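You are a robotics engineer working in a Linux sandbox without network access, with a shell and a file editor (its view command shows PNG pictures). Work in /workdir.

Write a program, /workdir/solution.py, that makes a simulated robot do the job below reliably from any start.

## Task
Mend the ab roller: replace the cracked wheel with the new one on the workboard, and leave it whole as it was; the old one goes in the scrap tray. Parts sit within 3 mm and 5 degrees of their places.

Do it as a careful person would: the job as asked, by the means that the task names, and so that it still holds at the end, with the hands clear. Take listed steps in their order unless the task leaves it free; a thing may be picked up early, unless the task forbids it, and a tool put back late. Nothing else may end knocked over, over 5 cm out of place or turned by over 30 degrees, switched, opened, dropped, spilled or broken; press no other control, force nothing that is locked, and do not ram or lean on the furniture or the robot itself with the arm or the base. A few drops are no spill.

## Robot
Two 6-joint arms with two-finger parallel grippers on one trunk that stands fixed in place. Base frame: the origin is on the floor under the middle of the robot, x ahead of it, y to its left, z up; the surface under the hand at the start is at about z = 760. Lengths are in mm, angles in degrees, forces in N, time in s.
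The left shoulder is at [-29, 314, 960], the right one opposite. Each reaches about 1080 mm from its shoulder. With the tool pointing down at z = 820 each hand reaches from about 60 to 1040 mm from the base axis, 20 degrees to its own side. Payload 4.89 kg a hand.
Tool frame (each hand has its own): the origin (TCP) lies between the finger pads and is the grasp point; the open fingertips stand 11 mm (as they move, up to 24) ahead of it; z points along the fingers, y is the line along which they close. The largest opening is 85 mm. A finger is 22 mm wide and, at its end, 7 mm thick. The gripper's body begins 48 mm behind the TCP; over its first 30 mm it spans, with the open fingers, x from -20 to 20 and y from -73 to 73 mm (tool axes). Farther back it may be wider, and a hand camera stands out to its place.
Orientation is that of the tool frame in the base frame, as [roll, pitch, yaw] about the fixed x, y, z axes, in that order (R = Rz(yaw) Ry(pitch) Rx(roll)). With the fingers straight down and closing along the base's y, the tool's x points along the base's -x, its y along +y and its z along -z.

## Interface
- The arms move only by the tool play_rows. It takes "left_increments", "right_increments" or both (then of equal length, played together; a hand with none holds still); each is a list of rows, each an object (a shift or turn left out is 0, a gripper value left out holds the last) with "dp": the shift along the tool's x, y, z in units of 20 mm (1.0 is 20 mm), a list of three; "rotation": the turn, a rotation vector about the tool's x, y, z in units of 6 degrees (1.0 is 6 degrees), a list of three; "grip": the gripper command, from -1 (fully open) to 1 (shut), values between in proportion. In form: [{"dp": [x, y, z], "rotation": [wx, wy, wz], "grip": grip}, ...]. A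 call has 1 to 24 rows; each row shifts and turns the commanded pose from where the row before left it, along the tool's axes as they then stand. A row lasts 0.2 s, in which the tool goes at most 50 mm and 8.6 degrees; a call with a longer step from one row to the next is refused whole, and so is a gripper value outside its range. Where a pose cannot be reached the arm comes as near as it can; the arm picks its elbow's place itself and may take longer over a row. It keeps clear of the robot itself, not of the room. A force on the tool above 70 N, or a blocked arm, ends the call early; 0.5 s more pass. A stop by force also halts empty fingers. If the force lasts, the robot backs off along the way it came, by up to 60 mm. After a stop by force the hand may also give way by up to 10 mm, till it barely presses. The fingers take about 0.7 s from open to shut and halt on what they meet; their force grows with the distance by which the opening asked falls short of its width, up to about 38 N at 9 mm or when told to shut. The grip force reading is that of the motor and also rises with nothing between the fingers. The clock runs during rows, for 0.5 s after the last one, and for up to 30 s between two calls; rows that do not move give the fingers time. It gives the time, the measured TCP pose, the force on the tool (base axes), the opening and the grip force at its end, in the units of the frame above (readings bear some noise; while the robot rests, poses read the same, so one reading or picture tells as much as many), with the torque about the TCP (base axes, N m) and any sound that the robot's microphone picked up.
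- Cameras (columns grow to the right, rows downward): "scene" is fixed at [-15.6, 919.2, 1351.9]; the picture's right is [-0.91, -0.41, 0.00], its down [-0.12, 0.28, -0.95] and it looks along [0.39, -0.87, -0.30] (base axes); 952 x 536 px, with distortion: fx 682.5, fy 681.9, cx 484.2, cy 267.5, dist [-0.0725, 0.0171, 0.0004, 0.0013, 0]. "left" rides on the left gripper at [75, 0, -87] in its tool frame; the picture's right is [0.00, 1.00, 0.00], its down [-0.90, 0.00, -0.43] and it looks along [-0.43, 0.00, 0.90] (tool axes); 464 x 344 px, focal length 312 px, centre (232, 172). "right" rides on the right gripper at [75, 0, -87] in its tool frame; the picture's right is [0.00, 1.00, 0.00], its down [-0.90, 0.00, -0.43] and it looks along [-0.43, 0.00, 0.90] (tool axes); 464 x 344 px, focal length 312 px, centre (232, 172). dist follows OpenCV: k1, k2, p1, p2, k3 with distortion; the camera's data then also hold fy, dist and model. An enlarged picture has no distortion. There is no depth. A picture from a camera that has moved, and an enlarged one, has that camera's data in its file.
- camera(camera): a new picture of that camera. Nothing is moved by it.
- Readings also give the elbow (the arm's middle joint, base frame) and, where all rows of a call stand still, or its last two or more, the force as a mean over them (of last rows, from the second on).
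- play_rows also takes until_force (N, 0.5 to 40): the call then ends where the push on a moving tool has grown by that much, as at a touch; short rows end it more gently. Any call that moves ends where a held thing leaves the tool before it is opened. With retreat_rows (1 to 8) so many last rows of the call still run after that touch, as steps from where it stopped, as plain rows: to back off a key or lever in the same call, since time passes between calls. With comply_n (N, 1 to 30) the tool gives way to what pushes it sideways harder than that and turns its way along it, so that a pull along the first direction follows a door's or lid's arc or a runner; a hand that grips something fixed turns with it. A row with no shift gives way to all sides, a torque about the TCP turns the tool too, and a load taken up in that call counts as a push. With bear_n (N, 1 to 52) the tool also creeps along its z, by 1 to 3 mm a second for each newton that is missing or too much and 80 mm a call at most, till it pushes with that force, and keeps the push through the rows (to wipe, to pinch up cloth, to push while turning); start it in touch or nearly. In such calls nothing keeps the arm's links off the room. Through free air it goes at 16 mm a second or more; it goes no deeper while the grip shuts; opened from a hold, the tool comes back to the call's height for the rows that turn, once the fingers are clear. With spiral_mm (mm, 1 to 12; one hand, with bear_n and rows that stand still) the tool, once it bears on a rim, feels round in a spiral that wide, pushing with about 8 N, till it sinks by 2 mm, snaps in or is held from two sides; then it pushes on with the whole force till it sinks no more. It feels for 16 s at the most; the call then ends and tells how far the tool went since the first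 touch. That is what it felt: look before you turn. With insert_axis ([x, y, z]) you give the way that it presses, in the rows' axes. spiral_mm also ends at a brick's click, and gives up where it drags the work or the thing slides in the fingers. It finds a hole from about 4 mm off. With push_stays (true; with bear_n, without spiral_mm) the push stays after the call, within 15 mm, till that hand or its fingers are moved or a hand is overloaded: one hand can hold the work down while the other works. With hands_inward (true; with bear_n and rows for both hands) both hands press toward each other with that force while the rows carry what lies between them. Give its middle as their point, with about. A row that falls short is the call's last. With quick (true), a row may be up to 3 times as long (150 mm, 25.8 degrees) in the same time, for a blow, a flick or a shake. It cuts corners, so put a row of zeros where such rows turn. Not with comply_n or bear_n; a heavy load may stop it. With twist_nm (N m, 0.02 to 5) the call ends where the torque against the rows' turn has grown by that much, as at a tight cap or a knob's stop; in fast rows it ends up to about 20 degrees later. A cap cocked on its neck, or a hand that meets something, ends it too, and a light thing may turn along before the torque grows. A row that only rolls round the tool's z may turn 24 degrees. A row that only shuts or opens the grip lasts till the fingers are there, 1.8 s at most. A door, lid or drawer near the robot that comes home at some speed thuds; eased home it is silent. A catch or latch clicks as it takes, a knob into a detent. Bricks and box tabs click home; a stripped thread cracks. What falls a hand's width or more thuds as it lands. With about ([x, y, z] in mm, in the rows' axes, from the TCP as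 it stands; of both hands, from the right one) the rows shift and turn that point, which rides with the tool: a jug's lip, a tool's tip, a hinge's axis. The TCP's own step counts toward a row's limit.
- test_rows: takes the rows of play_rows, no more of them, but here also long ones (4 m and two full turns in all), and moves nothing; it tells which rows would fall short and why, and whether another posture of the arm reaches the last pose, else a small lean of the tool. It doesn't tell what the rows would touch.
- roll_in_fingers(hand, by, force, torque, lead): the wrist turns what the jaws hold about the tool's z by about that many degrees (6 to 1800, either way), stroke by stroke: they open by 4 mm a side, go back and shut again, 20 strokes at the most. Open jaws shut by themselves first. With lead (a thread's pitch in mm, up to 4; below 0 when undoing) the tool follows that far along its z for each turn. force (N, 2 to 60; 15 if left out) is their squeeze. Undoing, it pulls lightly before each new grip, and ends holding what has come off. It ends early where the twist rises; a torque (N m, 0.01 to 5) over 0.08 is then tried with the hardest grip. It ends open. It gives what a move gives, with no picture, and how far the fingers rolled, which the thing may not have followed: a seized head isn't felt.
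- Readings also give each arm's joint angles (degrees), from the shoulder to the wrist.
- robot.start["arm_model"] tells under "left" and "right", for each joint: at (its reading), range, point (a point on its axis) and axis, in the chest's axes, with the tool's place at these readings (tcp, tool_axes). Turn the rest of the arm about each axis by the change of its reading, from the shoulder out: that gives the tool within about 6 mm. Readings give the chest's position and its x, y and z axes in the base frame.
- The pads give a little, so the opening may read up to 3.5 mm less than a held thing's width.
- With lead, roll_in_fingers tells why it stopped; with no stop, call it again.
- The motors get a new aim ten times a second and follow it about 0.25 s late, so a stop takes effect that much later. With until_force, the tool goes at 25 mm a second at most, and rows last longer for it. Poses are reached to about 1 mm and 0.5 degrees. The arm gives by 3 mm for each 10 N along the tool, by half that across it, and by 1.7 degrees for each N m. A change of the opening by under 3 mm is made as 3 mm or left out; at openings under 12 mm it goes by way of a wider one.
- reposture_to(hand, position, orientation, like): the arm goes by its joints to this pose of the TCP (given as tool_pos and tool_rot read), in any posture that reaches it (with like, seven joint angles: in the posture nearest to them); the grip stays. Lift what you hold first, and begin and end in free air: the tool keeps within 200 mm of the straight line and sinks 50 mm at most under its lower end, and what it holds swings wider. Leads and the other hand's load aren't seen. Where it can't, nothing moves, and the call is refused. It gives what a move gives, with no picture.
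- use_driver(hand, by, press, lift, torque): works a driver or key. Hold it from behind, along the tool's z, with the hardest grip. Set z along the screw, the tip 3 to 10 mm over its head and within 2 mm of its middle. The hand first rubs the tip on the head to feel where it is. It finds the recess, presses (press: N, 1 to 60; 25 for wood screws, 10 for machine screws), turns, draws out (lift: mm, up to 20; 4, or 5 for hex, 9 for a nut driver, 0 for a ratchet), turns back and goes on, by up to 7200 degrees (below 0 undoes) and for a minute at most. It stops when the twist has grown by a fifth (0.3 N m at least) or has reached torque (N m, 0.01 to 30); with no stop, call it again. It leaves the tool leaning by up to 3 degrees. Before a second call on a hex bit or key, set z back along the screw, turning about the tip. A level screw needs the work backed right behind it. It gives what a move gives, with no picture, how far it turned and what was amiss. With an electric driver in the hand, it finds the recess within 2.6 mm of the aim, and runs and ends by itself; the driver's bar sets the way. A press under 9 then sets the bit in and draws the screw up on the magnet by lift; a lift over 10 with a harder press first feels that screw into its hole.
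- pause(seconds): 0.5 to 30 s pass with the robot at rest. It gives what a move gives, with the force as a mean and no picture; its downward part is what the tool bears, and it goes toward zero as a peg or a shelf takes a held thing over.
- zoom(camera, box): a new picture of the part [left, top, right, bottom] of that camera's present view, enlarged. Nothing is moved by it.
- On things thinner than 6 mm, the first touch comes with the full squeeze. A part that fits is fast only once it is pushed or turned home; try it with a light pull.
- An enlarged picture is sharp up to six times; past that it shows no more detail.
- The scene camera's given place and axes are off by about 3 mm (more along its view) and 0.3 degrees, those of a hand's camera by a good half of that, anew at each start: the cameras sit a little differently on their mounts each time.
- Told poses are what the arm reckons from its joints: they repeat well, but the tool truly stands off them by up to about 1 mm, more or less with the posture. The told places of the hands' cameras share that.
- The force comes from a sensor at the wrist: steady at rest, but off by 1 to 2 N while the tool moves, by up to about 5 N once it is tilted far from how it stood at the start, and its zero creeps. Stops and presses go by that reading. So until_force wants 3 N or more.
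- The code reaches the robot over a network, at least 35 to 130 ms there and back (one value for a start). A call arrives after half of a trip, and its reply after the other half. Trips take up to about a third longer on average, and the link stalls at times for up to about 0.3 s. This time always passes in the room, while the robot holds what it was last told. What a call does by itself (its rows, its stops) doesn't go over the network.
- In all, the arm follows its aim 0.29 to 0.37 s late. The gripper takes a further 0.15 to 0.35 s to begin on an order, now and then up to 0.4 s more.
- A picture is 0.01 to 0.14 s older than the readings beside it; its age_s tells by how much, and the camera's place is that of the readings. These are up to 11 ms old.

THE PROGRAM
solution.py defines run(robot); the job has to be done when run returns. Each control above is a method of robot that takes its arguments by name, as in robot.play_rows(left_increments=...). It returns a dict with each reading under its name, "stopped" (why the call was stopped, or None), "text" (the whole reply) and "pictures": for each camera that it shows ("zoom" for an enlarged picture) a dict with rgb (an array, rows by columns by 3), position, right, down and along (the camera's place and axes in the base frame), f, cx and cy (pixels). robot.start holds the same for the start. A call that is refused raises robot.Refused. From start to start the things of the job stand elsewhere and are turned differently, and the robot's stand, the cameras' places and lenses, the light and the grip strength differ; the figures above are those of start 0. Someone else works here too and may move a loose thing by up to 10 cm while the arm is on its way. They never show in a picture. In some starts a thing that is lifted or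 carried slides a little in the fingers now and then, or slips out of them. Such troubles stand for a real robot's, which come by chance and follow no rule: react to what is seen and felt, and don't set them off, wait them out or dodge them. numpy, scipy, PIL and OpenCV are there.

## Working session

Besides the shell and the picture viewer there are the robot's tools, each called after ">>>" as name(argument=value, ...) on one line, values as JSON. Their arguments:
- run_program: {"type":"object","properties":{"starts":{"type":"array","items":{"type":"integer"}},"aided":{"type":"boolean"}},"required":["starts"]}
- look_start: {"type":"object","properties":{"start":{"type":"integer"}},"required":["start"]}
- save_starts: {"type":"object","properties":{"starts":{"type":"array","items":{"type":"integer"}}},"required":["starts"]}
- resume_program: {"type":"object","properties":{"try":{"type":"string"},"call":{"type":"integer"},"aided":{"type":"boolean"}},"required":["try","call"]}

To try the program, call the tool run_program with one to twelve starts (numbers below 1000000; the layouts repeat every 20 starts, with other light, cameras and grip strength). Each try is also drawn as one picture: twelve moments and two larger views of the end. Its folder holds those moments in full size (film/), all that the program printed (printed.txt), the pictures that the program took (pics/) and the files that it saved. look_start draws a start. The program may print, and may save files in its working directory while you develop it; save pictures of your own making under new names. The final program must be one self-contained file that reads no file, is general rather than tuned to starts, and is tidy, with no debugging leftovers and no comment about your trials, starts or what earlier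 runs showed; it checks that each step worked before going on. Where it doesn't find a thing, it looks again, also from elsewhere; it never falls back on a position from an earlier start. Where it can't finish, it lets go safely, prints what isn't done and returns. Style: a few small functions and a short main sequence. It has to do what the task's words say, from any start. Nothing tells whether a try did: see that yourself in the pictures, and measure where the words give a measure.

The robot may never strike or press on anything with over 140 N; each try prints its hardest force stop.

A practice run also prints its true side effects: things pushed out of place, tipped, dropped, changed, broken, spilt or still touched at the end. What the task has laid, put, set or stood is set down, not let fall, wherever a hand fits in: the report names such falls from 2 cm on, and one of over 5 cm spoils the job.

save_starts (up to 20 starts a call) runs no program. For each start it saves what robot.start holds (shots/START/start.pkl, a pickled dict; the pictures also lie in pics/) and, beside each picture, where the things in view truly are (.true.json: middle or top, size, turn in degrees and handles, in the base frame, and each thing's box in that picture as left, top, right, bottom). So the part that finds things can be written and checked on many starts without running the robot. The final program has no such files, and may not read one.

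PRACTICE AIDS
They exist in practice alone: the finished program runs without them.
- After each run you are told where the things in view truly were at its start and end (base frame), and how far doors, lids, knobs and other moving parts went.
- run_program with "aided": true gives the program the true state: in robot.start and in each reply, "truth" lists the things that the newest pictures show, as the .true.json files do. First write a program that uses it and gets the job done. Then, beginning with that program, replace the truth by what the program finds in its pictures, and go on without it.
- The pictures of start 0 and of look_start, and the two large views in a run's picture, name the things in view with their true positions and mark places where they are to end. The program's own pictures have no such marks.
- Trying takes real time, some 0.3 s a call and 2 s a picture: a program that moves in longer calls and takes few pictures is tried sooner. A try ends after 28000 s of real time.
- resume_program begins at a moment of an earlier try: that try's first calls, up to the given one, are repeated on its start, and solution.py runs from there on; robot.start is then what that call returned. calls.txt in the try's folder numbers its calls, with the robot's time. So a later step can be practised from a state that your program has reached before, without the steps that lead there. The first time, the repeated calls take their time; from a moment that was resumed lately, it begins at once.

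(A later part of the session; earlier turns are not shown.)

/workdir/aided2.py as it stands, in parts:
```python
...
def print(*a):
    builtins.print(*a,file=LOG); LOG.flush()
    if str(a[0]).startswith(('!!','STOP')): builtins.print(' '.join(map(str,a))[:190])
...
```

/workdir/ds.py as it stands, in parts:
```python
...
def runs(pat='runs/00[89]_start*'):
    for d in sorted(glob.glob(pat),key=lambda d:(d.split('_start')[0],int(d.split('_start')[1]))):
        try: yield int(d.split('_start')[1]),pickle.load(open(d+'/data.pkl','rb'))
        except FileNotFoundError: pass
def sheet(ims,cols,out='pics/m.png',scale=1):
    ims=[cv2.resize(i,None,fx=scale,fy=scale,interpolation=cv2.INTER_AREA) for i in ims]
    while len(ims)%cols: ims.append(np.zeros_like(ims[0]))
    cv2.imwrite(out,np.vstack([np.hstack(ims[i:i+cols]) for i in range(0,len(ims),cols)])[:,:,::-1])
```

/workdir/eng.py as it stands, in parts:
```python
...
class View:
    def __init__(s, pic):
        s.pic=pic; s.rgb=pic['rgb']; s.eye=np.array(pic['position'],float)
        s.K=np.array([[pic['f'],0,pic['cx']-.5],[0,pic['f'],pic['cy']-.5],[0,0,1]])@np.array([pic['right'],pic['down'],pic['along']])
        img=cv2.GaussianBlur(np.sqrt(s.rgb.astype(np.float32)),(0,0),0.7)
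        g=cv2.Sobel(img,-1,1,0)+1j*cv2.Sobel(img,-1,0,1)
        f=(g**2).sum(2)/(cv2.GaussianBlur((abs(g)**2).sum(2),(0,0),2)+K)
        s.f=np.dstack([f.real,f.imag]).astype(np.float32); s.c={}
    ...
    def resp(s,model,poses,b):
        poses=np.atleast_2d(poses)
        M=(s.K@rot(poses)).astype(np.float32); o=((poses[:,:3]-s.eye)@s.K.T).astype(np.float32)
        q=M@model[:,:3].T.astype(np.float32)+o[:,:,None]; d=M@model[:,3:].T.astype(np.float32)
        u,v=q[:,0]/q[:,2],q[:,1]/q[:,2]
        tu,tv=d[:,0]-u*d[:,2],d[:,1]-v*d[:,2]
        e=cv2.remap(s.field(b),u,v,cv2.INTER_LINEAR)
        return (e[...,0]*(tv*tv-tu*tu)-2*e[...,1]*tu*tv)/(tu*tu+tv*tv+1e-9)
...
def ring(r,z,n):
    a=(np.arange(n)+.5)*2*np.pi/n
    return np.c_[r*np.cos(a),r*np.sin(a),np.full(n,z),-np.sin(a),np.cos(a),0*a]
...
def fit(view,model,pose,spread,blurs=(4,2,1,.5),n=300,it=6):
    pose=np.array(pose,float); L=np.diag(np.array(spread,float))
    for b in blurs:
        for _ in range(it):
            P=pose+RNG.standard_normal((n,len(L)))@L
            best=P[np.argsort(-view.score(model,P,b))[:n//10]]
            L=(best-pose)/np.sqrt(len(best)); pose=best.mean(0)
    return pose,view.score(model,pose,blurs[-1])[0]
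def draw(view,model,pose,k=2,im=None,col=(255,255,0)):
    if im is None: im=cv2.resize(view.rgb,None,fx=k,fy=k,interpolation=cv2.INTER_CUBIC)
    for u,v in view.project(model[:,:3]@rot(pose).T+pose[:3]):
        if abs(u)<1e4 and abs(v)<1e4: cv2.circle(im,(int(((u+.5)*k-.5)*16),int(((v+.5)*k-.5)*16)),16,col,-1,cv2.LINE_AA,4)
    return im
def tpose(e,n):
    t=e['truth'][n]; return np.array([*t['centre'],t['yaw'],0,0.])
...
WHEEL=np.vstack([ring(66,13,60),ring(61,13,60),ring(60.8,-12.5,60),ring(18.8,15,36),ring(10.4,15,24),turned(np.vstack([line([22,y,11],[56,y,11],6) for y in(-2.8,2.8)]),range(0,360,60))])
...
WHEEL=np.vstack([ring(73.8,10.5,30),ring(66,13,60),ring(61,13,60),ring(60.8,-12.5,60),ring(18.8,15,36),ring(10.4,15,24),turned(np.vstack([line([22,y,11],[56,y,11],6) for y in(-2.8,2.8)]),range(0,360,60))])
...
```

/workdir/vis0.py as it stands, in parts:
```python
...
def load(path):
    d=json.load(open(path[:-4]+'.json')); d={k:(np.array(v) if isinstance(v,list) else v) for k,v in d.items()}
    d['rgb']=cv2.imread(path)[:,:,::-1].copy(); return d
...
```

View /workdir/pics/m2.png

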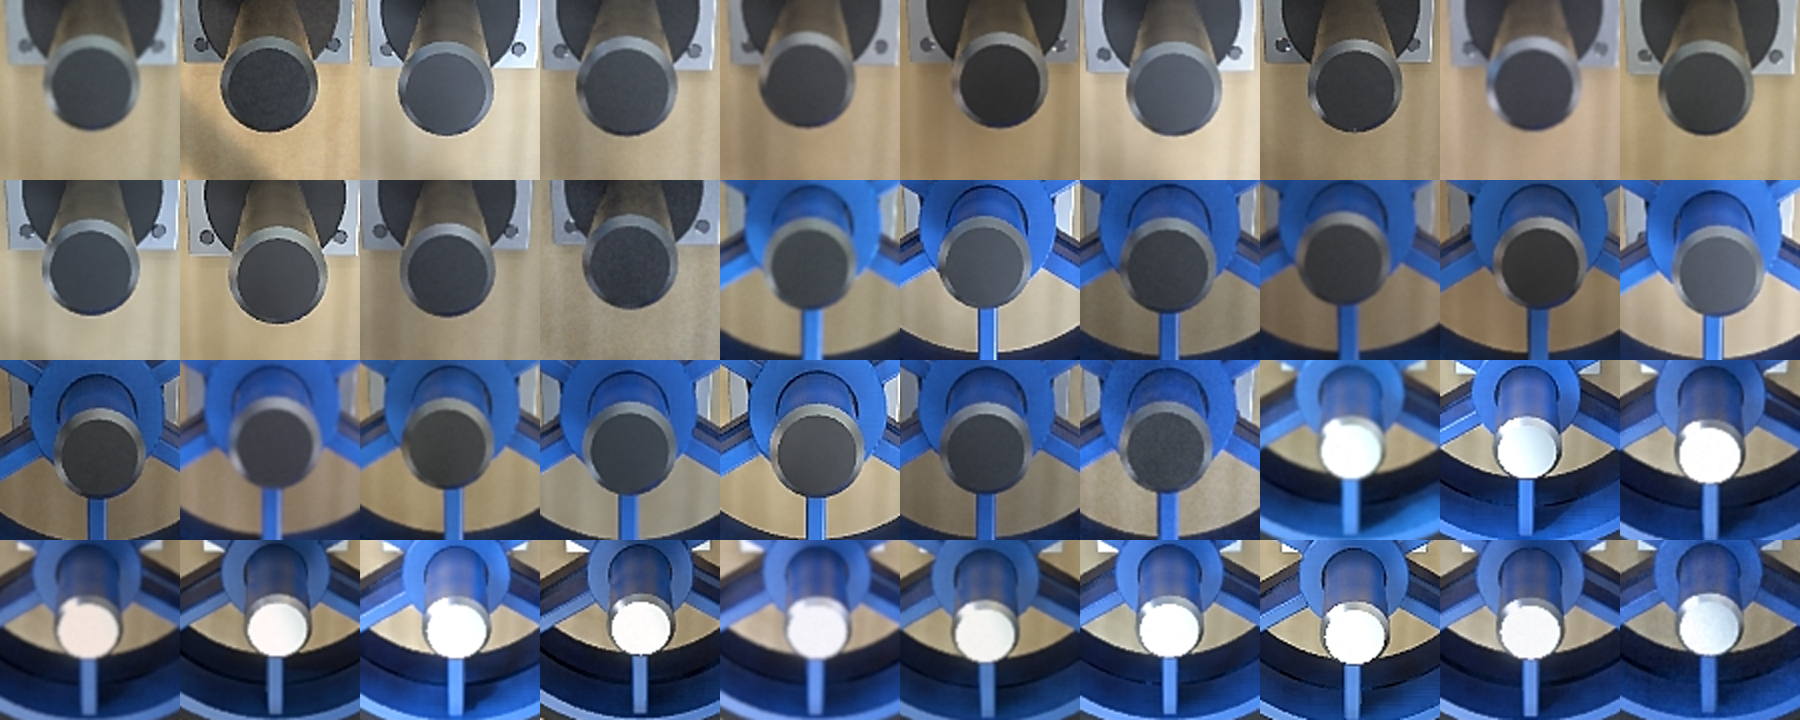

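```bash
cd /workdir && cat > c4.py <<'E'
from eng import *; import ds
from scipy.ndimage import maximum_filter
np.set_printoptions(precision=2,suppress=True,linewidth=170)
TIP=np.vstack([ring(8.2,0,36),ring(10,-2,36)])
GR=np.vstack([ring(15,53,36),ring(24.5,-50,36)])
tips=[];grips=[];ims=[]
for s,d in ds.runs():
    offs=[]
    for e in d:
        if e['label'] in('new near','old placed','good placed'):
            v=View(e['pic']); t=tpose(e,e['label'].split()[0]); p,sc=fit(v,WHEEL,t,[2,2,2,1,1,1],blurs=(2,1,.5),n=200,it=5); offs.append(e['R'].T@(p-t)[:3])
    off=np.median(offs,0); txt=[]
    for e in d:
        if e['label'] in('axle','good on','axle for grip','new on','good near'):
            if e['label']=='good near' and e['p'][2]<950: continue
            v=View(e['pic']); t=np.array([*e['truth']['axle']['centre'][:2],989,0,0,0]); t[:3]+=e['R']@off
            p,sc=fit(v,TIP,t,[2,2,0,0,0,0],blurs=(2,1,.5),n=200,it=4); tips.append((v,p)); txt.append('%s %.2f'%((p-t)[:2],sc))
        if e['label'] in('grip near','grip placed','grip raised','grip carried','grip low'):
            v=View(e['pic']); t=tpose(e,'grip'); t[:3]+=e['R']@off
            p,sc=fit(v,GR,t,[1,1,0,0,0,0],blurs=(2,1,.5),n=200,it=4); grips.append((v,p))
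            if s==5: ims.append(draw(v,GR,p))
    print(s,off,*txt)
def prof(L,rs,zs,th):
    acc=np.zeros((len(zs),len(rs))); M=[np.vstack([ring(r,z,40) for r in rs]) for z in zs]
    for v,p in L:
        for i,z in enumerate(zs): acc[i]+=v.resp(M[i],p,.5).reshape(len(rs),40).mean(1)
    for i,j in zip(*np.where((acc==maximum_filter(acc,5))&(acc>th*acc.max()))): print(rs[j].round(1),zs[i].round(1),(acc[i,j]/len(L)).round(2),end=' | ')
    print()
prof(tips,np.arange(6,12,.1),np.arange(-5,3,.2),.3)
prof(grips,np.arange(10,28,.25),np.arange(-58,58,.5),.3)
ds.sheet(ims[1:5],2)
E
python c4.py
```

```text
1 [0.89 0.48 0.66] [-0.79 -0.22] 1.39 [-0.72 -0.39] 1.32 [-0.87 -0.59] 1.24 [-0.74 -0.32] 1.27 [0.58 0.96] 1.18
2 [ 0.53  0.1  -0.08] [-0.06 -0.62] 1.70 [-0.6  -0.05] 1.56 [ 0.11 -0.78] 1.50
3 [ 0.27 -1.63  1.16] [ 0.58 -0.57] 1.80 [ 0.52 -0.71] 1.54 [0.01 0.38] 1.46 [-0.11  0.61] 1.48 [-0.21  0.58] 1.31
4 [ 1.83 -0.42 -4.79] [-0.01  0.09] 1.57 [-0.69 -0.55] 1.46 [-0.74 -0.16] 1.40 [-0.61 -0.29] 1.44 [0.21 0.44] 1.39
9 [ 1.67 -1.73  0.34] [ 0.31 -0.36] 1.41 [ 0.69 -0.38] 1.26 [-0.09 -0.02] 1.19 [-0.01 -0.08] 1.28 [-0.65  1.53] 1.24
10 [1.65 2.09 0.52] [-0.62 -0.31] 1.48 [-0.3  -0.13] 1.43 [-0.65 -1.11] 1.38 [-0.32 -0.79] 1.43 [0.28 1.37] 1.48
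5 [-0.72  0.4   0.47] [0.21 0.64] 1.63 [-0.06  0.17] 1.47 [0.84 0.1 ] 1.42 [0.68 0.11] 1.37 [-0.91 -0.6 ] 1.34
6 [-1.16  1.09  2.22] [0.83 0.49] 1.58 [-0.24  0.66] 1.49 [ 0.35 -0.16] 1.32 [ 0.64 -0.48] 1.44 [-1.6  -0.96] 1.49
7 [ 0.05 -0.4   2.52] [ 0.52 -0.25] 1.32 [ 0.65 -0.07] 1.25 [0.68 0.2 ] 1.16 [0.86 0.15] 1.24 [-1.79  1.27] 1.15
8 [-0.01 -0.81  1.62] [-0.42  0.22] 1.54 [-0.43 -0.31] 1.37 [-0.5   0.54] 1.34 [-0.36  0.56] 1.36 [1.16 1.77] 1.37
11 [ 0.2  -0.64  0.22] [-0.35 -0.17] 1.55 [ 0.2  -0.26] 1.50 [ 0.27 -0.28] 1.44 [ 0.25 -0.23] 1.46 [-0.1  -0.14] 1.42
12 [-0.58  0.94 -2.26] [-0.33  0.27] 1.69 [ 0.21 -0.3 ] 1.60 [-0.    0.08] 1.57 [-0.09  0.28] 1.59 [0.07 0.09] 1.46
13 [-0.49 -1.54  1.89] [1.04 0.32] 1.55 [ 0.54 -0.39] 1.55 [ 0.17 -0.18] 1.40 [ 0.31 -0.22] 1.44 [-1.1   0.34] 1.39
14 [ 0.19 -0.57  1.16] [0.1  0.43] 1.64 [0.09 0.59] 1.46 [-0.53 -0.15] 1.36 [-0.72 -0.22] 1.45 [ 0.44 -0.15] 1.32
10.0 -2.4 1.46 | 8.2 0.4 1.44 | 
25.2 -50.0 1.13 | 18.0 -47.0 0.38 | 16.5 30.5 0.35 | 16.8 32.5 0.35 | 16.5 51.0 1.02 | 15.0 53.0 0.9 | 
```

View /workdir/pics/m.png

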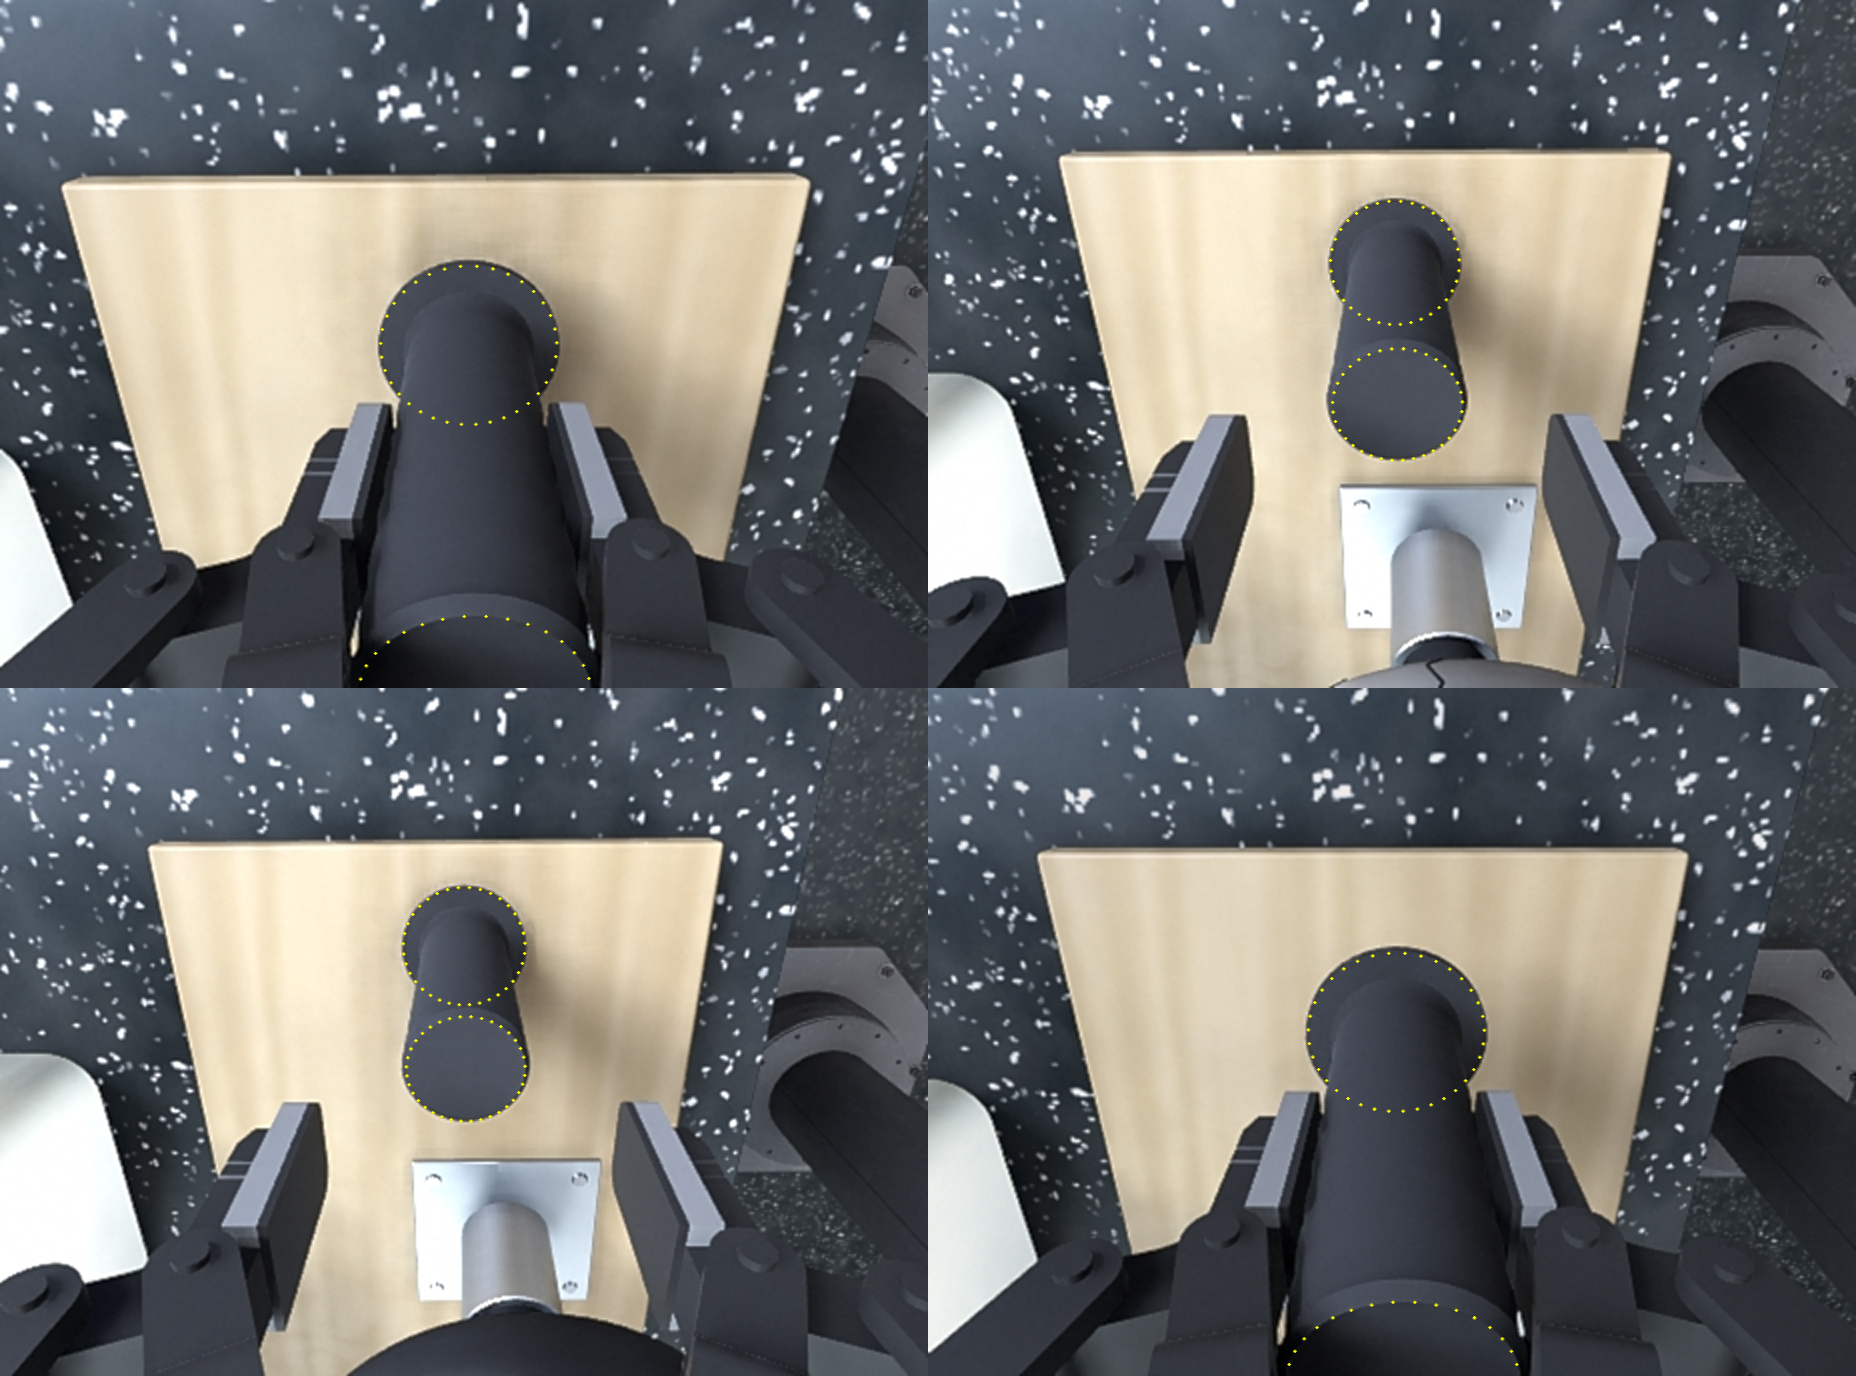

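```bash
cd /workdir && cat > e2.py <<'E'
import cv2
import numpy as np
from numpy.linalg import inv, norm
from scipy.spatial.transform import Rotation

RANDOM = np.random.default_rng(0)

def frame(place=(0, 0, 0), turn=(0, 0, 0)):
    """4x4 pose(s) from a place in mm and a rotation vector in degrees."""
    place, turn = np.broadcast_arrays(np.asarray(place, float), np.asarray(turn, float))
    pose = np.tile(np.eye(4), place.shape[:-1] + (1, 1))
    pose[..., :3, :3] = Rotation.from_rotvec(turn.copy(), degrees=True).as_matrix()
    pose[..., :3, 3] = place
    return pose

def place(pose): return pose[..., :3, 3]
def ring(radius, z, count):
    a = (np.arange(count) + 0.5) * 2 * np.pi / count
    return np.c_[radius * np.cos(a), radius * np.sin(a), z + 0 * a, -np.sin(a), np.cos(a), 0 * a]

def bars(start, end, y, z, count, step):
    x = np.linspace(start, end, count)
    bar = np.c_[x, y + 0 * x, z + 0 * x, 1 + 0 * x, 0 * x, 0 * x].reshape(-1, 3)
    return np.vstack([bar @ frame(turn=(0, 0, a))[:3, :3] for a in range(0, 360, step)]).reshape(-1, 6)

WHEEL = np.vstack([ring(73.8, 10.5, 30), ring(66, 13, 60), ring(61, 13, 60), ring(60.8, -12.5, 60), ring(18.8, 15, 36), ring(10.4, 15, 24), bars(22, 56, 2.8, 11, 6, 60), bars(22, 56, -2.8, 11, 6, 60)])
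TIP = np.vstack([ring(8.2, 0.4, 36), ring(10, -2.4, 36)])
GRIP = np.vstack([ring(25.2, -50, 48), ring(16.5, 51, 24), ring(15, 53, 24)])
TRAY = np.vstack([bars(-75, 75, 88.5, 30, 16, 90)])

class View:
    def __init__(self, picture):
        self.rgb, self.eye = picture['rgb'], np.array(picture['position'], float)
        lens = [[picture['f'], 0, picture['cx'] - 0.5], [0, picture['f'], picture['cy'] - 0.5], [0, 0, 1]]
        self.lens = np.array(lens) @ np.array([picture['right'], picture['down'], picture['along']])
        image = cv2.GaussianBlur(np.sqrt(self.rgb.astype(np.float32)), (0, 0), 0.7)
        slope = cv2.Sobel(image, -1, 1, 0) + 1j * cv2.Sobel(image, -1, 0, 1)
        edges = (slope ** 2).sum(2) / (cv2.GaussianBlur((abs(slope) ** 2).sum(2), (0, 0), 2) + 0.5)
        edges = np.dstack([edges.real, edges.imag]).astype(np.float32)
        self.edges = {blur: cv2.GaussianBlur(edges, (0, 0), blur) for blur in (8, 4, 2, 1, 0.5)}
    def project(s,X):
        q=(X-s.eye)@s.lens.T; return q[...,:2]/q[...,2:]
    def resp(self, shape, poses, blur):
        turn = self.lens @ poses[:, :3, :3]
        point = turn @ shape[:, :3].T + ((place(poses) - self.eye) @ self.lens.T)[:, :, None]
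        along = turn @ shape[:, 3:].T
        u, v = point[:, 0] / point[:, 2], point[:, 1] / point[:, 2]
        du, dv = along[:, 0] - u * along[:, 2], along[:, 1] - v * along[:, 2]
        edge = cv2.remap(self.edges[blur], u.astype(np.float32), v.astype(np.float32), cv2.INTER_LINEAR)
        return (edge[..., 0] * (dv * dv - du * du) - 2 * edge[..., 1] * du * dv) / (du * du + dv * dv + 1e-9)
    def match(self, shape, poses, blur):
        return np.concatenate([self.resp(shape, poses[i:i+1000], blur).mean(1) for i in range(0, len(poses), 1000)])
    def refine(self, shape, pose, spread, blurs=(2, 1, 0.5), n=300, it=5):
        mean, scatter = np.zeros(6), np.diag(spread)
        for blur in np.repeat(blurs, it):
            tries = mean + RANDOM.standard_normal((n, len(scatter))) @ scatter
            best = tries[np.argsort(-self.match(shape, pose @ frame(tries[:, :3], tries[:, 3:]), blur))[:n//10]]
            mean, scatter = best.mean(0), (best - mean) / np.sqrt(len(best))
        pose = pose @ frame(mean[:3], mean[3:])
        return self.match(shape, pose[None], 0.5)[0], pose
def draw(view,model,pose,k=2,im=None,col=(255,255,0)):
    if im is None: im=cv2.resize(view.rgb,None,fx=k,fy=k,interpolation=cv2.INTER_CUBIC)
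    for u,v in view.project(model[:,:3]@pose[:3,:3].T+place(pose)):
        if abs(u)<1e4 and abs(v)<1e4: cv2.circle(im,(int(((u+.5)*k-.5)*16),int(((v+.5)*k-.5)*16)),16,col,-1,cv2.LINE_AA,4)
    return im
def tpose(e,n):
    t=e['truth'][n]; return frame(t.get('centre',t.get('top')),(0,0,t['yaw']))
def diff(a,b):
    return np.r_[place(a)-place(b),Rotation.from_matrix(a[:3,:3]@b[:3,:3].T).as_rotvec(degrees=True)]
np.set_printoptions(precision=2,suppress=True,linewidth=170)
E
cat > c5.py <<'E'
from e2 import *; import ds,pickle,json,glob
from scipy.ndimage import maximum_filter
L=[];ims=[]
for s in range(20):
    st=pickle.load(open(f'shots/{s}/start.pkl','rb')); tr=json.load(open(glob.glob(f'shots/{s}/pics/*left.true.json')[0]))
    tr=tr if isinstance(tr,list) else tr.get('things',tr)
    t=frame([t for t in tr if t['name']=='scrap'][0]['top']); v=View(st['pictures']['left']); sc,p=v.refine(TRAY,t,[2,2,1,0,0,.5]); L.append((v,p))
    if s<4: print(diff(p,t),sc); ims.append(draw(v,TRAY,p))
for s,d in ds.runs():
    for e in d:
        if e['label'] in('roller','old placed','old carried'):
            v=View(e['pic']); t=tpose(e,'tray'); sc,p=v.refine(TRAY,t,[2,2,1,0,0,.5]); L.append((v,p))
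            if s==5: print(e['label'],diff(p,t),sc); ims.append(draw(v,TRAY,p))
rs=np.arange(70,100,.25); zs=np.arange(-10,40,.5)
acc=np.zeros((len(zs),len(rs))); M=[np.vstack([bars(-70,70,r,z,10,90) for r in rs]) for z in zs]
for v,p in L:
    for i,z in enumerate(zs): acc[i]+=v.resp(M[i],p[None],.5).reshape(len(rs),40).mean(1)
for i,j in zip(*np.where((acc==maximum_filter(acc,5))&(acc>.3*acc.max()))): print(rs[j].round(1),zs[i].round(1),(acc[i,j]/len(L)).round(2),end=' | ')
ds.sheet([ims[i] for i in(0,4,5,6)],2,scale=.8)
E
python c5.py
```

```text
[-2.2  -3.23  2.62  0.    0.    0.12] 1.721546276515332
[-0.84 -2.53 -4.91  0.    0.    0.53] 1.5007110673490835
[ 0.46 -1.14  1.16  0.    0.   -0.12] 1.952875855992975
[ 0.26  0.32 -1.26  0.    0.   -0.04] 1.9409828484593086
roller [-4.38 -4.29  1.28  0.    0.    0.03] 1.768151934733368
old carried [-0.97 -2.82 -0.53  0.    0.    0.21] 0.6021658019682673
old placed [-0.72  0.52 -0.35  0.    0.    0.41] 0.9013296018830417
98.5 -9.5 0.6 | 97.5 -3.5 0.63 | 86.5 -0.5 0.74 | 82.0 9.0 0.81 | 94.2 9.0 0.64 | 98.2 12.5 0.54 | 99.8 14.5 0.44 | 78.5 19.0 0.64 | 88.5 30.0 1.29 | 
```

View /workdir/pics/m.png

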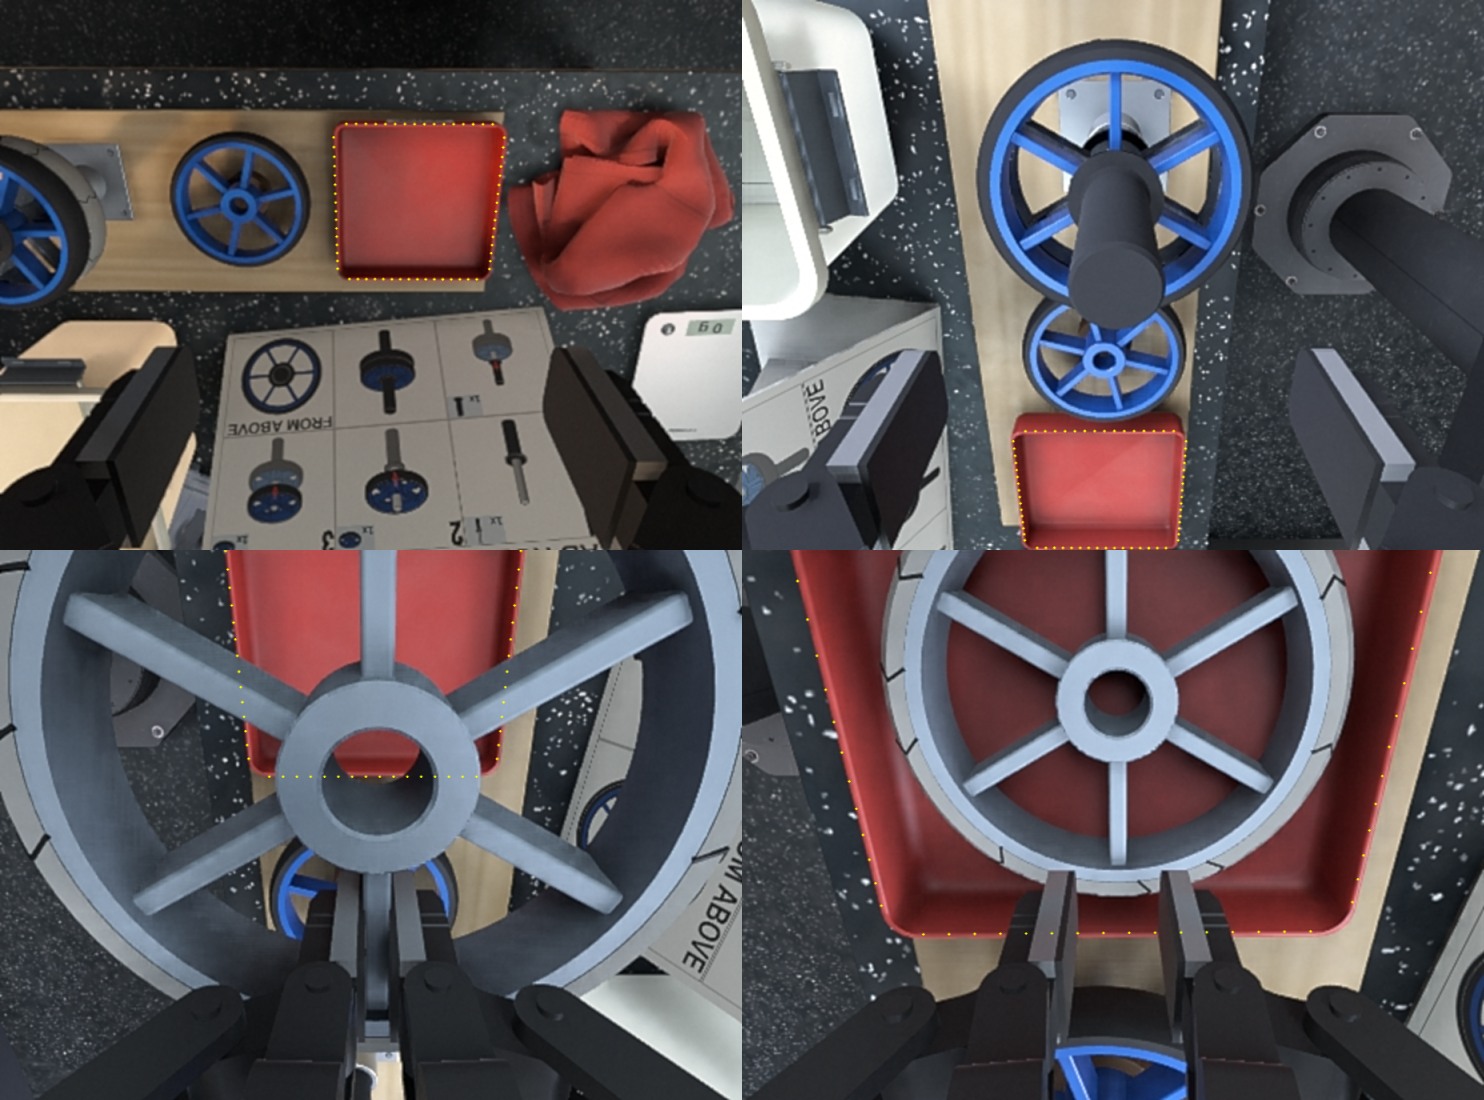

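```bash
cd /workdir && cat > main.py <<'E'
"""Mend the ab roller: swap its cracked wheel for the new one and scrap the old one.

The right hand does the work and sees with its own camera, by fitting edge models of the
parts to its pictures. The left hand holds the roller down while the top grip is pulled
off. Lengths are in mm, angles in degrees, forces in N; poses are 4x4 in the base frame.
"""
from dataclasses import dataclass

import cv2
import numpy as np
from numpy.linalg import inv, norm
from scipy.spatial.transform import Rotation

TABLE = 760
OVERVIEW = TABLE + 450      # height from which a hand looks round, clear of everything
LEFT_REST = (380, 480, OVERVIEW)
SURVEY = [(x, y) for x in (560, 760, 360) for y in (-330, -80, 170, -580)]
NEARBY = [(0, 0), (0, -130), (0, 130), (-130, 0), (130, 0)]
TIP_OVER_WHEEL, GRIP_OVER_WHEEL = 60, 69    # above the middle of the roller's upper wheel
ATTEMPTS = 5
RANDOM = np.random.default_rng(0)


class Setback(Exception):
    """A step did not work."""


# ---- Poses ----

def frame(place=(0, 0, 0), turn=(0, 0, 0)):
    """Pose(s) from a place and a rotation vector."""
    place, turn = np.broadcast_arrays(np.asarray(place, float), np.asarray(turn, float))
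    pose = np.tile(np.eye(4), place.shape[:-1] + (1, 1))
    pose[..., :3, :3] = Rotation.from_rotvec(turn.copy(), degrees=True).as_matrix()
    pose[..., :3, 3] = place
    return pose


def place_of(pose):
    return pose[..., :3, 3]


def turn_of(pose):
    return Rotation.from_matrix(pose[:3, :3]).as_rotvec(degrees=True)


def yaw_of(pose):
    return np.degrees(np.arctan2(pose[1, 0], pose[0, 0]))


def tilt_of(pose):
    return np.degrees(np.arccos(min(pose[2, 2], 1)))


def raised(pose, by):
    return frame((0, 0, by)) @ pose


def at_height(pose, z):
    return raised(pose, z - pose[2, 3])


def spun(pose, by):
    return pose @ frame(turn=np.multiply.outer(by, (0, 0, 1)))


DOWN = frame(turn=(0, 180, 0))


# ---- Parts: edges are rows of a point and a direction, about the part's middle ----

def ring(radius, z, count):
    angle = (np.arange(count) + 0.5) * 2 * np.pi / count
    c, s = np.cos(angle), np.sin(angle)
    return np.c_[radius * c, radius * s, np.full(count, z), -s, c, np.zeros(count)]


def bars(start, end, y, z, count, every):
    bar = np.array([(x, y, z, 1, 0, 0) for x in np.linspace(start, end, count)]).reshape(-1, 3)
    return np.vstack([bar @ frame(turn=(0, 0, a))[:3, :3] for a in range(0, 360, every)]).reshape(-1, 6)


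@dataclass
class Shape:
    edges: np.ndarray
    face: np.ndarray            # where its colour shows
    least_match: float
    symmetry: float = 0.001     # it looks the same after this turn
    heading: float = -90        # the yaw at which the hand works on it
    half_height: float = 0
    hold: tuple = None          # the grasp point
    thickness: float = 0        # at the grasp point
    opening: float = 85


WHEEL = Shape(np.vstack([ring(73.8, 10.5, 30), ring(66, 13, 60), ring(61, 13, 60), ring(60.8, -12.5, 60),
                         ring(18.8, 15, 36), ring(10.4, 15, 24),
                         bars(22, 56, 2.8, 11, 6, 60), bars(22, 56, -2.8, 11, 6, 60)]),
              ring(63.5, 13, 40), 0.65, symmetry=60, half_height=15, hold=(42, 0, 13), thickness=6, opening=22)
GRIP = Shape(np.vstack([ring(25.2, -50, 48), ring(16.5, 51, 24), ring(15, 53, 24)]),
             ring(8, 53, 12), 0.5, heading=90, half_height=53, hold=(0, 0, 18), thickness=34, opening=70)
TRAY = Shape(bars(-75, 75, 88.5, 30, 32, 90), ring(40, 0, 12), 1.0, symmetry=90)
AXLE_TIP = Shape(np.vstack([ring(8.2, 0.4, 36), ring(10, -2.4, 36)]), ring(4, 0, 6), 0.9)


@dataclass
class Part:
    name: str
    shape: Shape
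    colour: str = None
    pose: np.ndarray = None     # where it was last seen


# ---- Seeing ----

class View:
    """One picture, as a field of edge directions that a shape's edges can be matched with."""

    def __init__(self, picture):
        self.rgb, self.eye = picture['rgb'], np.array(picture['position'], float)
        lens = [[picture['f'], 0, picture['cx'] - 0.5], [0, picture['f'], picture['cy'] - 0.5], [0, 0, 1]]
        self.lens = np.array(lens) @ np.array([picture['right'], picture['down'], picture['along']])
        image = cv2.GaussianBlur(np.sqrt(self.rgb.astype(np.float32)), (0, 0), 0.7)
        slope = cv2.Sobel(image, -1, 1, 0) + 1j * cv2.Sobel(image, -1, 0, 1)
        field = (slope ** 2).sum(2) / (cv2.GaussianBlur((abs(slope) ** 2).sum(2), (0, 0), 2) + 0.5)
        field = np.dstack([field.real, field.imag]).astype(np.float32)
        self.fields = {blur: cv2.GaussianBlur(field, (0, 0), blur) for blur in (4, 2, 1, 0.5)}

    def project(self, edges, poses):
        """Pixels and picture directions of the edges, for each pose."""
        turn = self.lens @ poses[:, :3, :3]
        point = turn @ edges[:, :3].T + ((place_of(poses) - self.eye) @ self.lens.T)[:, :, None]
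        along = turn @ edges[:, 3:].T
        u, v = (point[:, :2] / point[:, 2:]).astype(np.float32).swapaxes(0, 1)
        return u, v, along[:, 0] - u * along[:, 2], along[:, 1] - v * along[:, 2]

    def match(self, edges, poses, blur):
        """How well the picture's edges run along the given ones, for each pose."""
        scores = []
        for first in range(0, len(poses), 500):
            u, v, du, dv = self.project(edges, poses[first:first + 500])
            seen = cv2.remap(self.fields[blur], u, v, cv2.INTER_LINEAR)
            agree = seen[..., 0] * (dv * dv - du * du) - 2 * seen[..., 1] * du * dv
            scores.append((agree / (du * du + dv * dv + 1e-9)).mean(1))
        return np.concatenate(scores)

    def colour(self, shape, pose):
        u, v, _, _ = self.project(shape.face, pose[None])
        red, _, blue = cv2.remap(self.rgb, u, v, cv2.INTER_NEAREST)[0].T + 1.0
        ratio = np.percentile(blue / red, 70)
        return 'blue' if ratio > 1.65 else 'red' if ratio < 0.55 else 'grey'

    def refine(self, shape, guesses, spread, blurs=(2, 1, 0.5)):
        """The best pose near any of the guesses (cross-entropy method), or None if it fits badly."""
        fits = []
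        for guess in guesses:
            mean, scatter = np.zeros(6), np.diag(spread)
            for blur in np.repeat(blurs, 5):
                tries = mean + RANDOM.standard_normal((300, len(scatter))) @ scatter
                scores = self.match(shape.edges, guess @ frame(tries[:, :3], tries[:, 3:]), blur)
                best = tries[np.argsort(scores)[-30:]]
                mean, scatter = best.mean(0), (best - mean) / np.sqrt(len(best))
            fits.append(guess @ frame(mean[:3], mean[3:]))
        scores = self.match(shape.edges, np.array(fits), 0.5)
        self.score = scores.max()
        if scores.max() < shape.least_match:
            return None
        pose = fits[scores.argmax()]
        return spun(pose, shape.symmetry * np.round((shape.heading - yaw_of(pose)) / shape.symmetry))

    def search(self, shape, low, high, wanted):
        """Yield poses of the shape between two heights, at the places that wanted() allows."""
        v, u = np.mgrid[:self.rgb.shape[0]:4, :self.rgb.shape[1]:4].reshape(2, -1)
        rays = np.c_[u, v, np.ones(len(u))] @ inv(self.lens).T
        places = np.vstack([self.eye + rays * (z - self.eye[2]) / rays[:, 2:] for z in np.arange(low, high, 10)])
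        places = places[wanted(places)]
        yaws = np.arange(0, 90, 6) if shape is TRAY else [0]
        scores = np.max([self.match(shape.edges[::3], frame(places, (0, 0, yaw)), 2) for yaw in yaws], 0)
        sights = (places - self.eye) / norm(places - self.eye, axis=1)[:, None]
        for _ in range(6):
            peak = scores.argmax()
            scores[norm(sights - sights[peak], axis=1) < 0.06] = -np.inf
            turned = spun(frame(places[peak]), np.arange(0, shape.symmetry, 3))
            guess = turned[self.match(shape.edges, turned, 2).argmax()]
            guesses = [frame((places[peak] - self.eye) * farther) @ guess for farther in (-0.08, 0, 0.08)]
            pose = self.refine(shape, guesses, (3, 3, 5, 2, 2, 2))
            if pose is not None and low - 10 < pose[2, 3] < high + 10 and wanted(place_of(pose)):
                yield pose
E
cat > t1.py <<'E'
from main import *; import ds,sys
from e2 import tpose,diff
st={}
def add(k,*v): st.setdefault(k,[]).append(v)
rng=np.random.default_rng(1)
def ratio(v,shape,pose):
    u,w,_,_=v.project(shape.face,pose[None]); r,_,b=cv2.remap(v.rgb,u,w,cv2.INTER_NEAREST)[0].T+1.; return np.percentile(b/r,70)
for s,d in ds.runs():
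    for e in d:
        n,*l=e['label'].split()
        if n not in('good','old','new','grip') or not l: continue
        shape=GRIP if n=='grip' else WHEEL; t=tpose(e,n); v=View(e['pic']); T=np.eye(4); T[:3,:3]=e['R']; T[:3,3]=e['p']
        if e['held']:
            if l[0] in('aimed','low'): continue
            g=inv(T)@t
            off=frame((rng.normal()*2,0,rng.uniform(-12,0)),(0,rng.uniform(-8,0) if n!='grip' else rng.uniform(-4,4),0))
            g0=T@off@g
            guesses=[T@frame((0,0,z),(0,a,0))@off@g for z in(0,10) for a in (0,-8)] if 0 else [g0]
            p=v.refine(shape,guesses,(3,3,5,3,3,2 if n!='grip' else 0),(4,2,1,.5))
        elif l[0] in('near','on','placed'):
            p=v.refine(shape,[t@frame(rng.normal(size=3)*2)],(3,3,3,1,1,1))
        else: continue
        if p is None: add(e['label'],*[np.nan]*5,v.score,np.nan); continue
        dd=diff(p,t); ax=p[:3,2]
        add(e['label'],*dd[:3],tilt_of(p)-e['truth'][n]['tilt'],(yaw_of(p)-yaw_of(t)+30)%60-30 if n!='grip' else 0,v.score,ratio(v,shape,p))
np.set_printoptions(precision=1,suppress=True,linewidth=190)
for k,v in st.items():
    v=np.array(v); print('%-15s'%k,len(v),'miss',np.isnan(v[:,0]).sum(),'med',np.nanmedian(v[:,:5],0),'max',np.nanmax(abs(v[:,:5]),0),'score %.2f %.2f'%(v[:,5].min(),np.median(v[:,5])),'ratio %.2f %.2f'%(np.nanmin(v[:,6]),np.nanmax(v[:,6])))
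E
time python t1.py
```

```text
grip grasped    27 miss 2 med [ 0.6  0.4 -0.9  0.3  0. ] max [ 2.8  9.2 16.6 13.3  0. ] score 0.47 0.83 ratio 1.00 1.34
grip lifted     27 miss 0 med [-0.1  0.6 -0.9  0.4  0. ] max [ 2.7  6.7  7.3 11.1  0. ] score 0.54 0.89 ratio 1.00 1.29
grip carried    14 miss 0 med [ 0.   0.3 -0.8  0.3  0. ] max [2.6 1.9 3.3 1.  0. ] score 0.95 1.08 ratio 1.00 1.25
grip placed     14 miss 0 med [ 0.4  0.5 -1.   0.2  0. ] max [3.8 2.  5.2 0.3 0. ] score 1.40 1.59 ratio 1.02 1.29
good near       31 miss 0 med [-0.3  0.4 -0.7  0.3  0. ] max [ 5.1 17.3  4.8  1.6  0.5] score 0.96 1.17 ratio 2.62 4.09
good grasped    29 miss 0 med [-0.4  0.4 -0.6  0.3 -0.1] max [1.8 2.2 5.1 0.6 0.6] score 0.75 0.97 ratio 1.76 3.62
good lifted     29 miss 0 med [-0.4  0.4 -0.6  0.4 -0. ] max [2.3 2.1 5.1 0.9 0.5] score 0.90 1.03 ratio 1.82 4.31
good carried    14 miss 0 med [ 0.2  0.2 -0.6  0.3 -0. ] max [2.5 1.5 5.  0.8 0.5] score 0.91 1.02 ratio 1.69 2.67
good placed     14 miss 0 med [ 0.   0.4 -0.6  0.3  0. ] max [2.6 1.7 5.1 0.7 0.3] score 1.18 1.43 ratio 2.90 4.19
old near        14 miss 0 med [-0.3  0.3 -1.   0.4  0.1] max [2.1 2.  4.6 0.7 0.5] score 0.90 1.00 ratio 1.10 1.33
old grasped     14 miss 1 med [-0.3  0.4 -0.8  0.5  0.1] max [1.7 2.4 4.8 0.8 0.3] score 0.56 0.83 ratio 1.11 1.35
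old lifted      14 miss 0 med [-0.3  0.5 -0.9  0.3 -0.1] max [1.9 2.4 5.3 0.6 0.5] score 0.88 0.98 ratio 1.11 1.33
old carried     14 miss 0 med [-0.5  0.5 -0.8  0.4  0.1] max [1.9 2.5 5.  0.7 0.5] score 0.91 1.02 ratio 1.13 1.35
old placed      14 miss 0 med [-0.5 -0.2 -1.   0.2 -0. ] max [2.3 2.3 4.7 0.4 0.3] score 1.27 1.44 ratio 1.11 1.33
new near        14 miss 0 med [-0.5 -0.  -0.5  0.2  0. ] max [2.1 1.9 4.8 0.4 0.3] score 1.22 1.40 ratio 3.18 4.03
new grasped     14 miss 0 med [-0.5  0.3 -0.7  0.3 -0. ] max [2.6 1.7 4.8 0.4 0.5] score 1.02 1.13 ratio 2.46 3.68
new lifted      14 miss 0 med [-0.3  0.2 -0.6  0.3 -0.1] max [2.3 1.8 5.5 0.7 0.5] score 0.94 1.03 ratio 2.49 3.64
new over axle   14 miss 0 med [-0.2  0.2 -0.7  0.3 -0. ] max [1.7 2.4 5.  0.7 0.3] score 0.91 1.02 ratio 2.20 3.64
new threaded    14 miss 0 med [-0.3  0.3 -0.3  0.2 -0. ] max [2.2 2.2 4.5 0.9 0.4] score 0.77 0.86 ratio 2.13 3.48
new on          14 miss 0 med [-0.5  0.5 -0.3  0.6  0.1] max [1.8 2.3 5.1 1.2 0.6] score 1.05 1.21 ratio 3.62 4.63
good over axle  13 miss 0 med [-0.2  0.2 -0.5  0.3 -0. ] max [2.1 2.2 4.8 0.7 0.6] score 0.90 1.01 ratio 2.07 3.77
good threaded   13 miss 0 med [-0.4  0.2 -0.4  0.3 -0. ] max [2.1 1.8 5.1 0.6 0.4] score 0.77 0.88 ratio 2.06 3.63
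good on         13 miss 0 med [-0.5  0.4 -0.8  0.4  0. ] max [2.2 2.  5.1 0.7 0.6] score 1.07 1.26 ratio 3.45 4.74
grip near       13 miss 0 med [ 0.6  0.5 -1.1  0.1  0. ] max [4.  1.8 4.8 0.4 0. ] score 1.42 1.59 ratio 1.04 1.32
grip raised     13 miss 0 med [ 0.3  0.7 -1.2  0.4  0. ] max [ 3.4 12.7  4.9 15.3  0. ] score 0.82 1.10 ratio 1.00 1.27
grip over axle  13 miss 0 med [ 0.4  0.6 -1.   0.3  0. ] max [3.1 1.6 5.1 0.5 0. ] score 0.71 0.84 ratio 1.00 1.31
grip threaded   13 miss 3 med [ 0.6 -0.  -2.1  0.6  0. ] max [ 3.2  7.8 11.7 11.4  0. ] score 0.42 0.62 ratio 1.00 1.27
grip on         13 miss 0 med [-0.2  1.2 -1.6  0.2  0. ] max [2.9 2.1 4.6 0.6 0. ] score 0.78 0.97 ratio 1.02 1.29
real	0m49.017s
user	0m53.217s
sys	0m2.087s
```

```bash
cd /workdir && python - <<'E'
s=open('t1.py').read()
s=s.replace("guesses=[T@frame((0,0,z),(0,a,0))@off@g for z in(0,10) for a in (0,-8)] if 0 else [g0]","guesses=[T@frame((0,0,z))@off@g for z in(0,5,10,15)]")
s=s.replace("(3,3,5,3,3,2 if n!='grip' else 0),(4,2,1,.5)","(3,1.5,3,.3,3,1),(4,2,1,.5)")
s=s.replace("if n not in('good','old','new','grip') or not l","if n not in('old','grip') or not l")
open('t1.py','w').write(s)
E
time python t1.py
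```

```text
grip grasped    27 miss 0 med [ 0.5  0.3 -0.6  0.2  0. ] max [2.9 1.7 5.1 0.8 0. ] score 0.67 0.84 ratio 1.00 1.26
grip lifted     27 miss 0 med [-0.   0.4 -0.9  0.3  0. ] max [2.6 1.4 4.6 1.2 0. ] score 0.72 0.93 ratio 1.00 1.25
grip carried    14 miss 0 med [ 0.   0.2 -0.7  0.3  0. ] max [2.6 1.9 5.  0.6 0. ] score 0.98 1.10 ratio 1.00 1.23
grip placed     14 miss 0 med [ 0.4  0.5 -0.9  0.1  0. ] max [3.8 1.9 4.8 0.3 0. ] score 1.40 1.58 ratio 1.02 1.29
old near        14 miss 0 med [-0.4  0.3 -1.   0.3  0.1] max [2.2 2.  4.6 0.7 0.5] score 0.90 1.00 ratio 1.10 1.33
old grasped     14 miss 0 med [-0.3  0.4 -0.7  0.5  0.1] max [1.9 2.3 4.8 0.8 0.3] score 0.75 0.85 ratio 1.11 1.35
old lifted      14 miss 0 med [-0.3  0.5 -0.9  0.3 -0.1] max [1.9 2.4 5.3 0.7 0.5] score 0.88 0.99 ratio 1.11 1.33
old carried     14 miss 0 med [-0.5  0.5 -0.8  0.4  0.1] max [1.9 2.5 5.  0.7 0.5] score 0.91 1.02 ratio 1.13 1.35
old placed      14 miss 0 med [-0.5 -0.2 -1.   0.2 -0. ] max [2.3 2.3 4.7 0.4 0.3] score 1.27 1.44 ratio 1.11 1.33
grip near       13 miss 0 med [ 0.6  0.6 -1.   0.1  0. ] max [4.  1.9 4.8 0.4 0. ] score 1.42 1.59 ratio 1.04 1.32
grip raised     13 miss 0 med [ 0.3  0.5 -0.4  0.3  0. ] max [ 3.4  7.3  3.9 10.1  0. ] score 0.90 1.15 ratio 1.00 1.23
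grip over axle  13 miss 0 med [ 0.3  0.2 -1.2  0.4  0. ] max [ 3.2  8.1  5.1 11.6  0. ] score 0.74 0.84 ratio 1.00 1.27
grip threaded   13 miss 0 med [ 0.5  0.3 -0.6  0.3  0. ] max [ 3.2  9.3  2.7 10.9  0. ] score 0.58 0.77 ratio 1.00 1.28
grip on         13 miss 0 med [-0.2  1.3 -1.6  0.2  0. ] max [2.9 2.1 4.8 0.6 0. ] score 0.78 0.97 ratio 1.02 1.29
real	0m42.059s
user	0m45.082s
sys	0m1.335s
```

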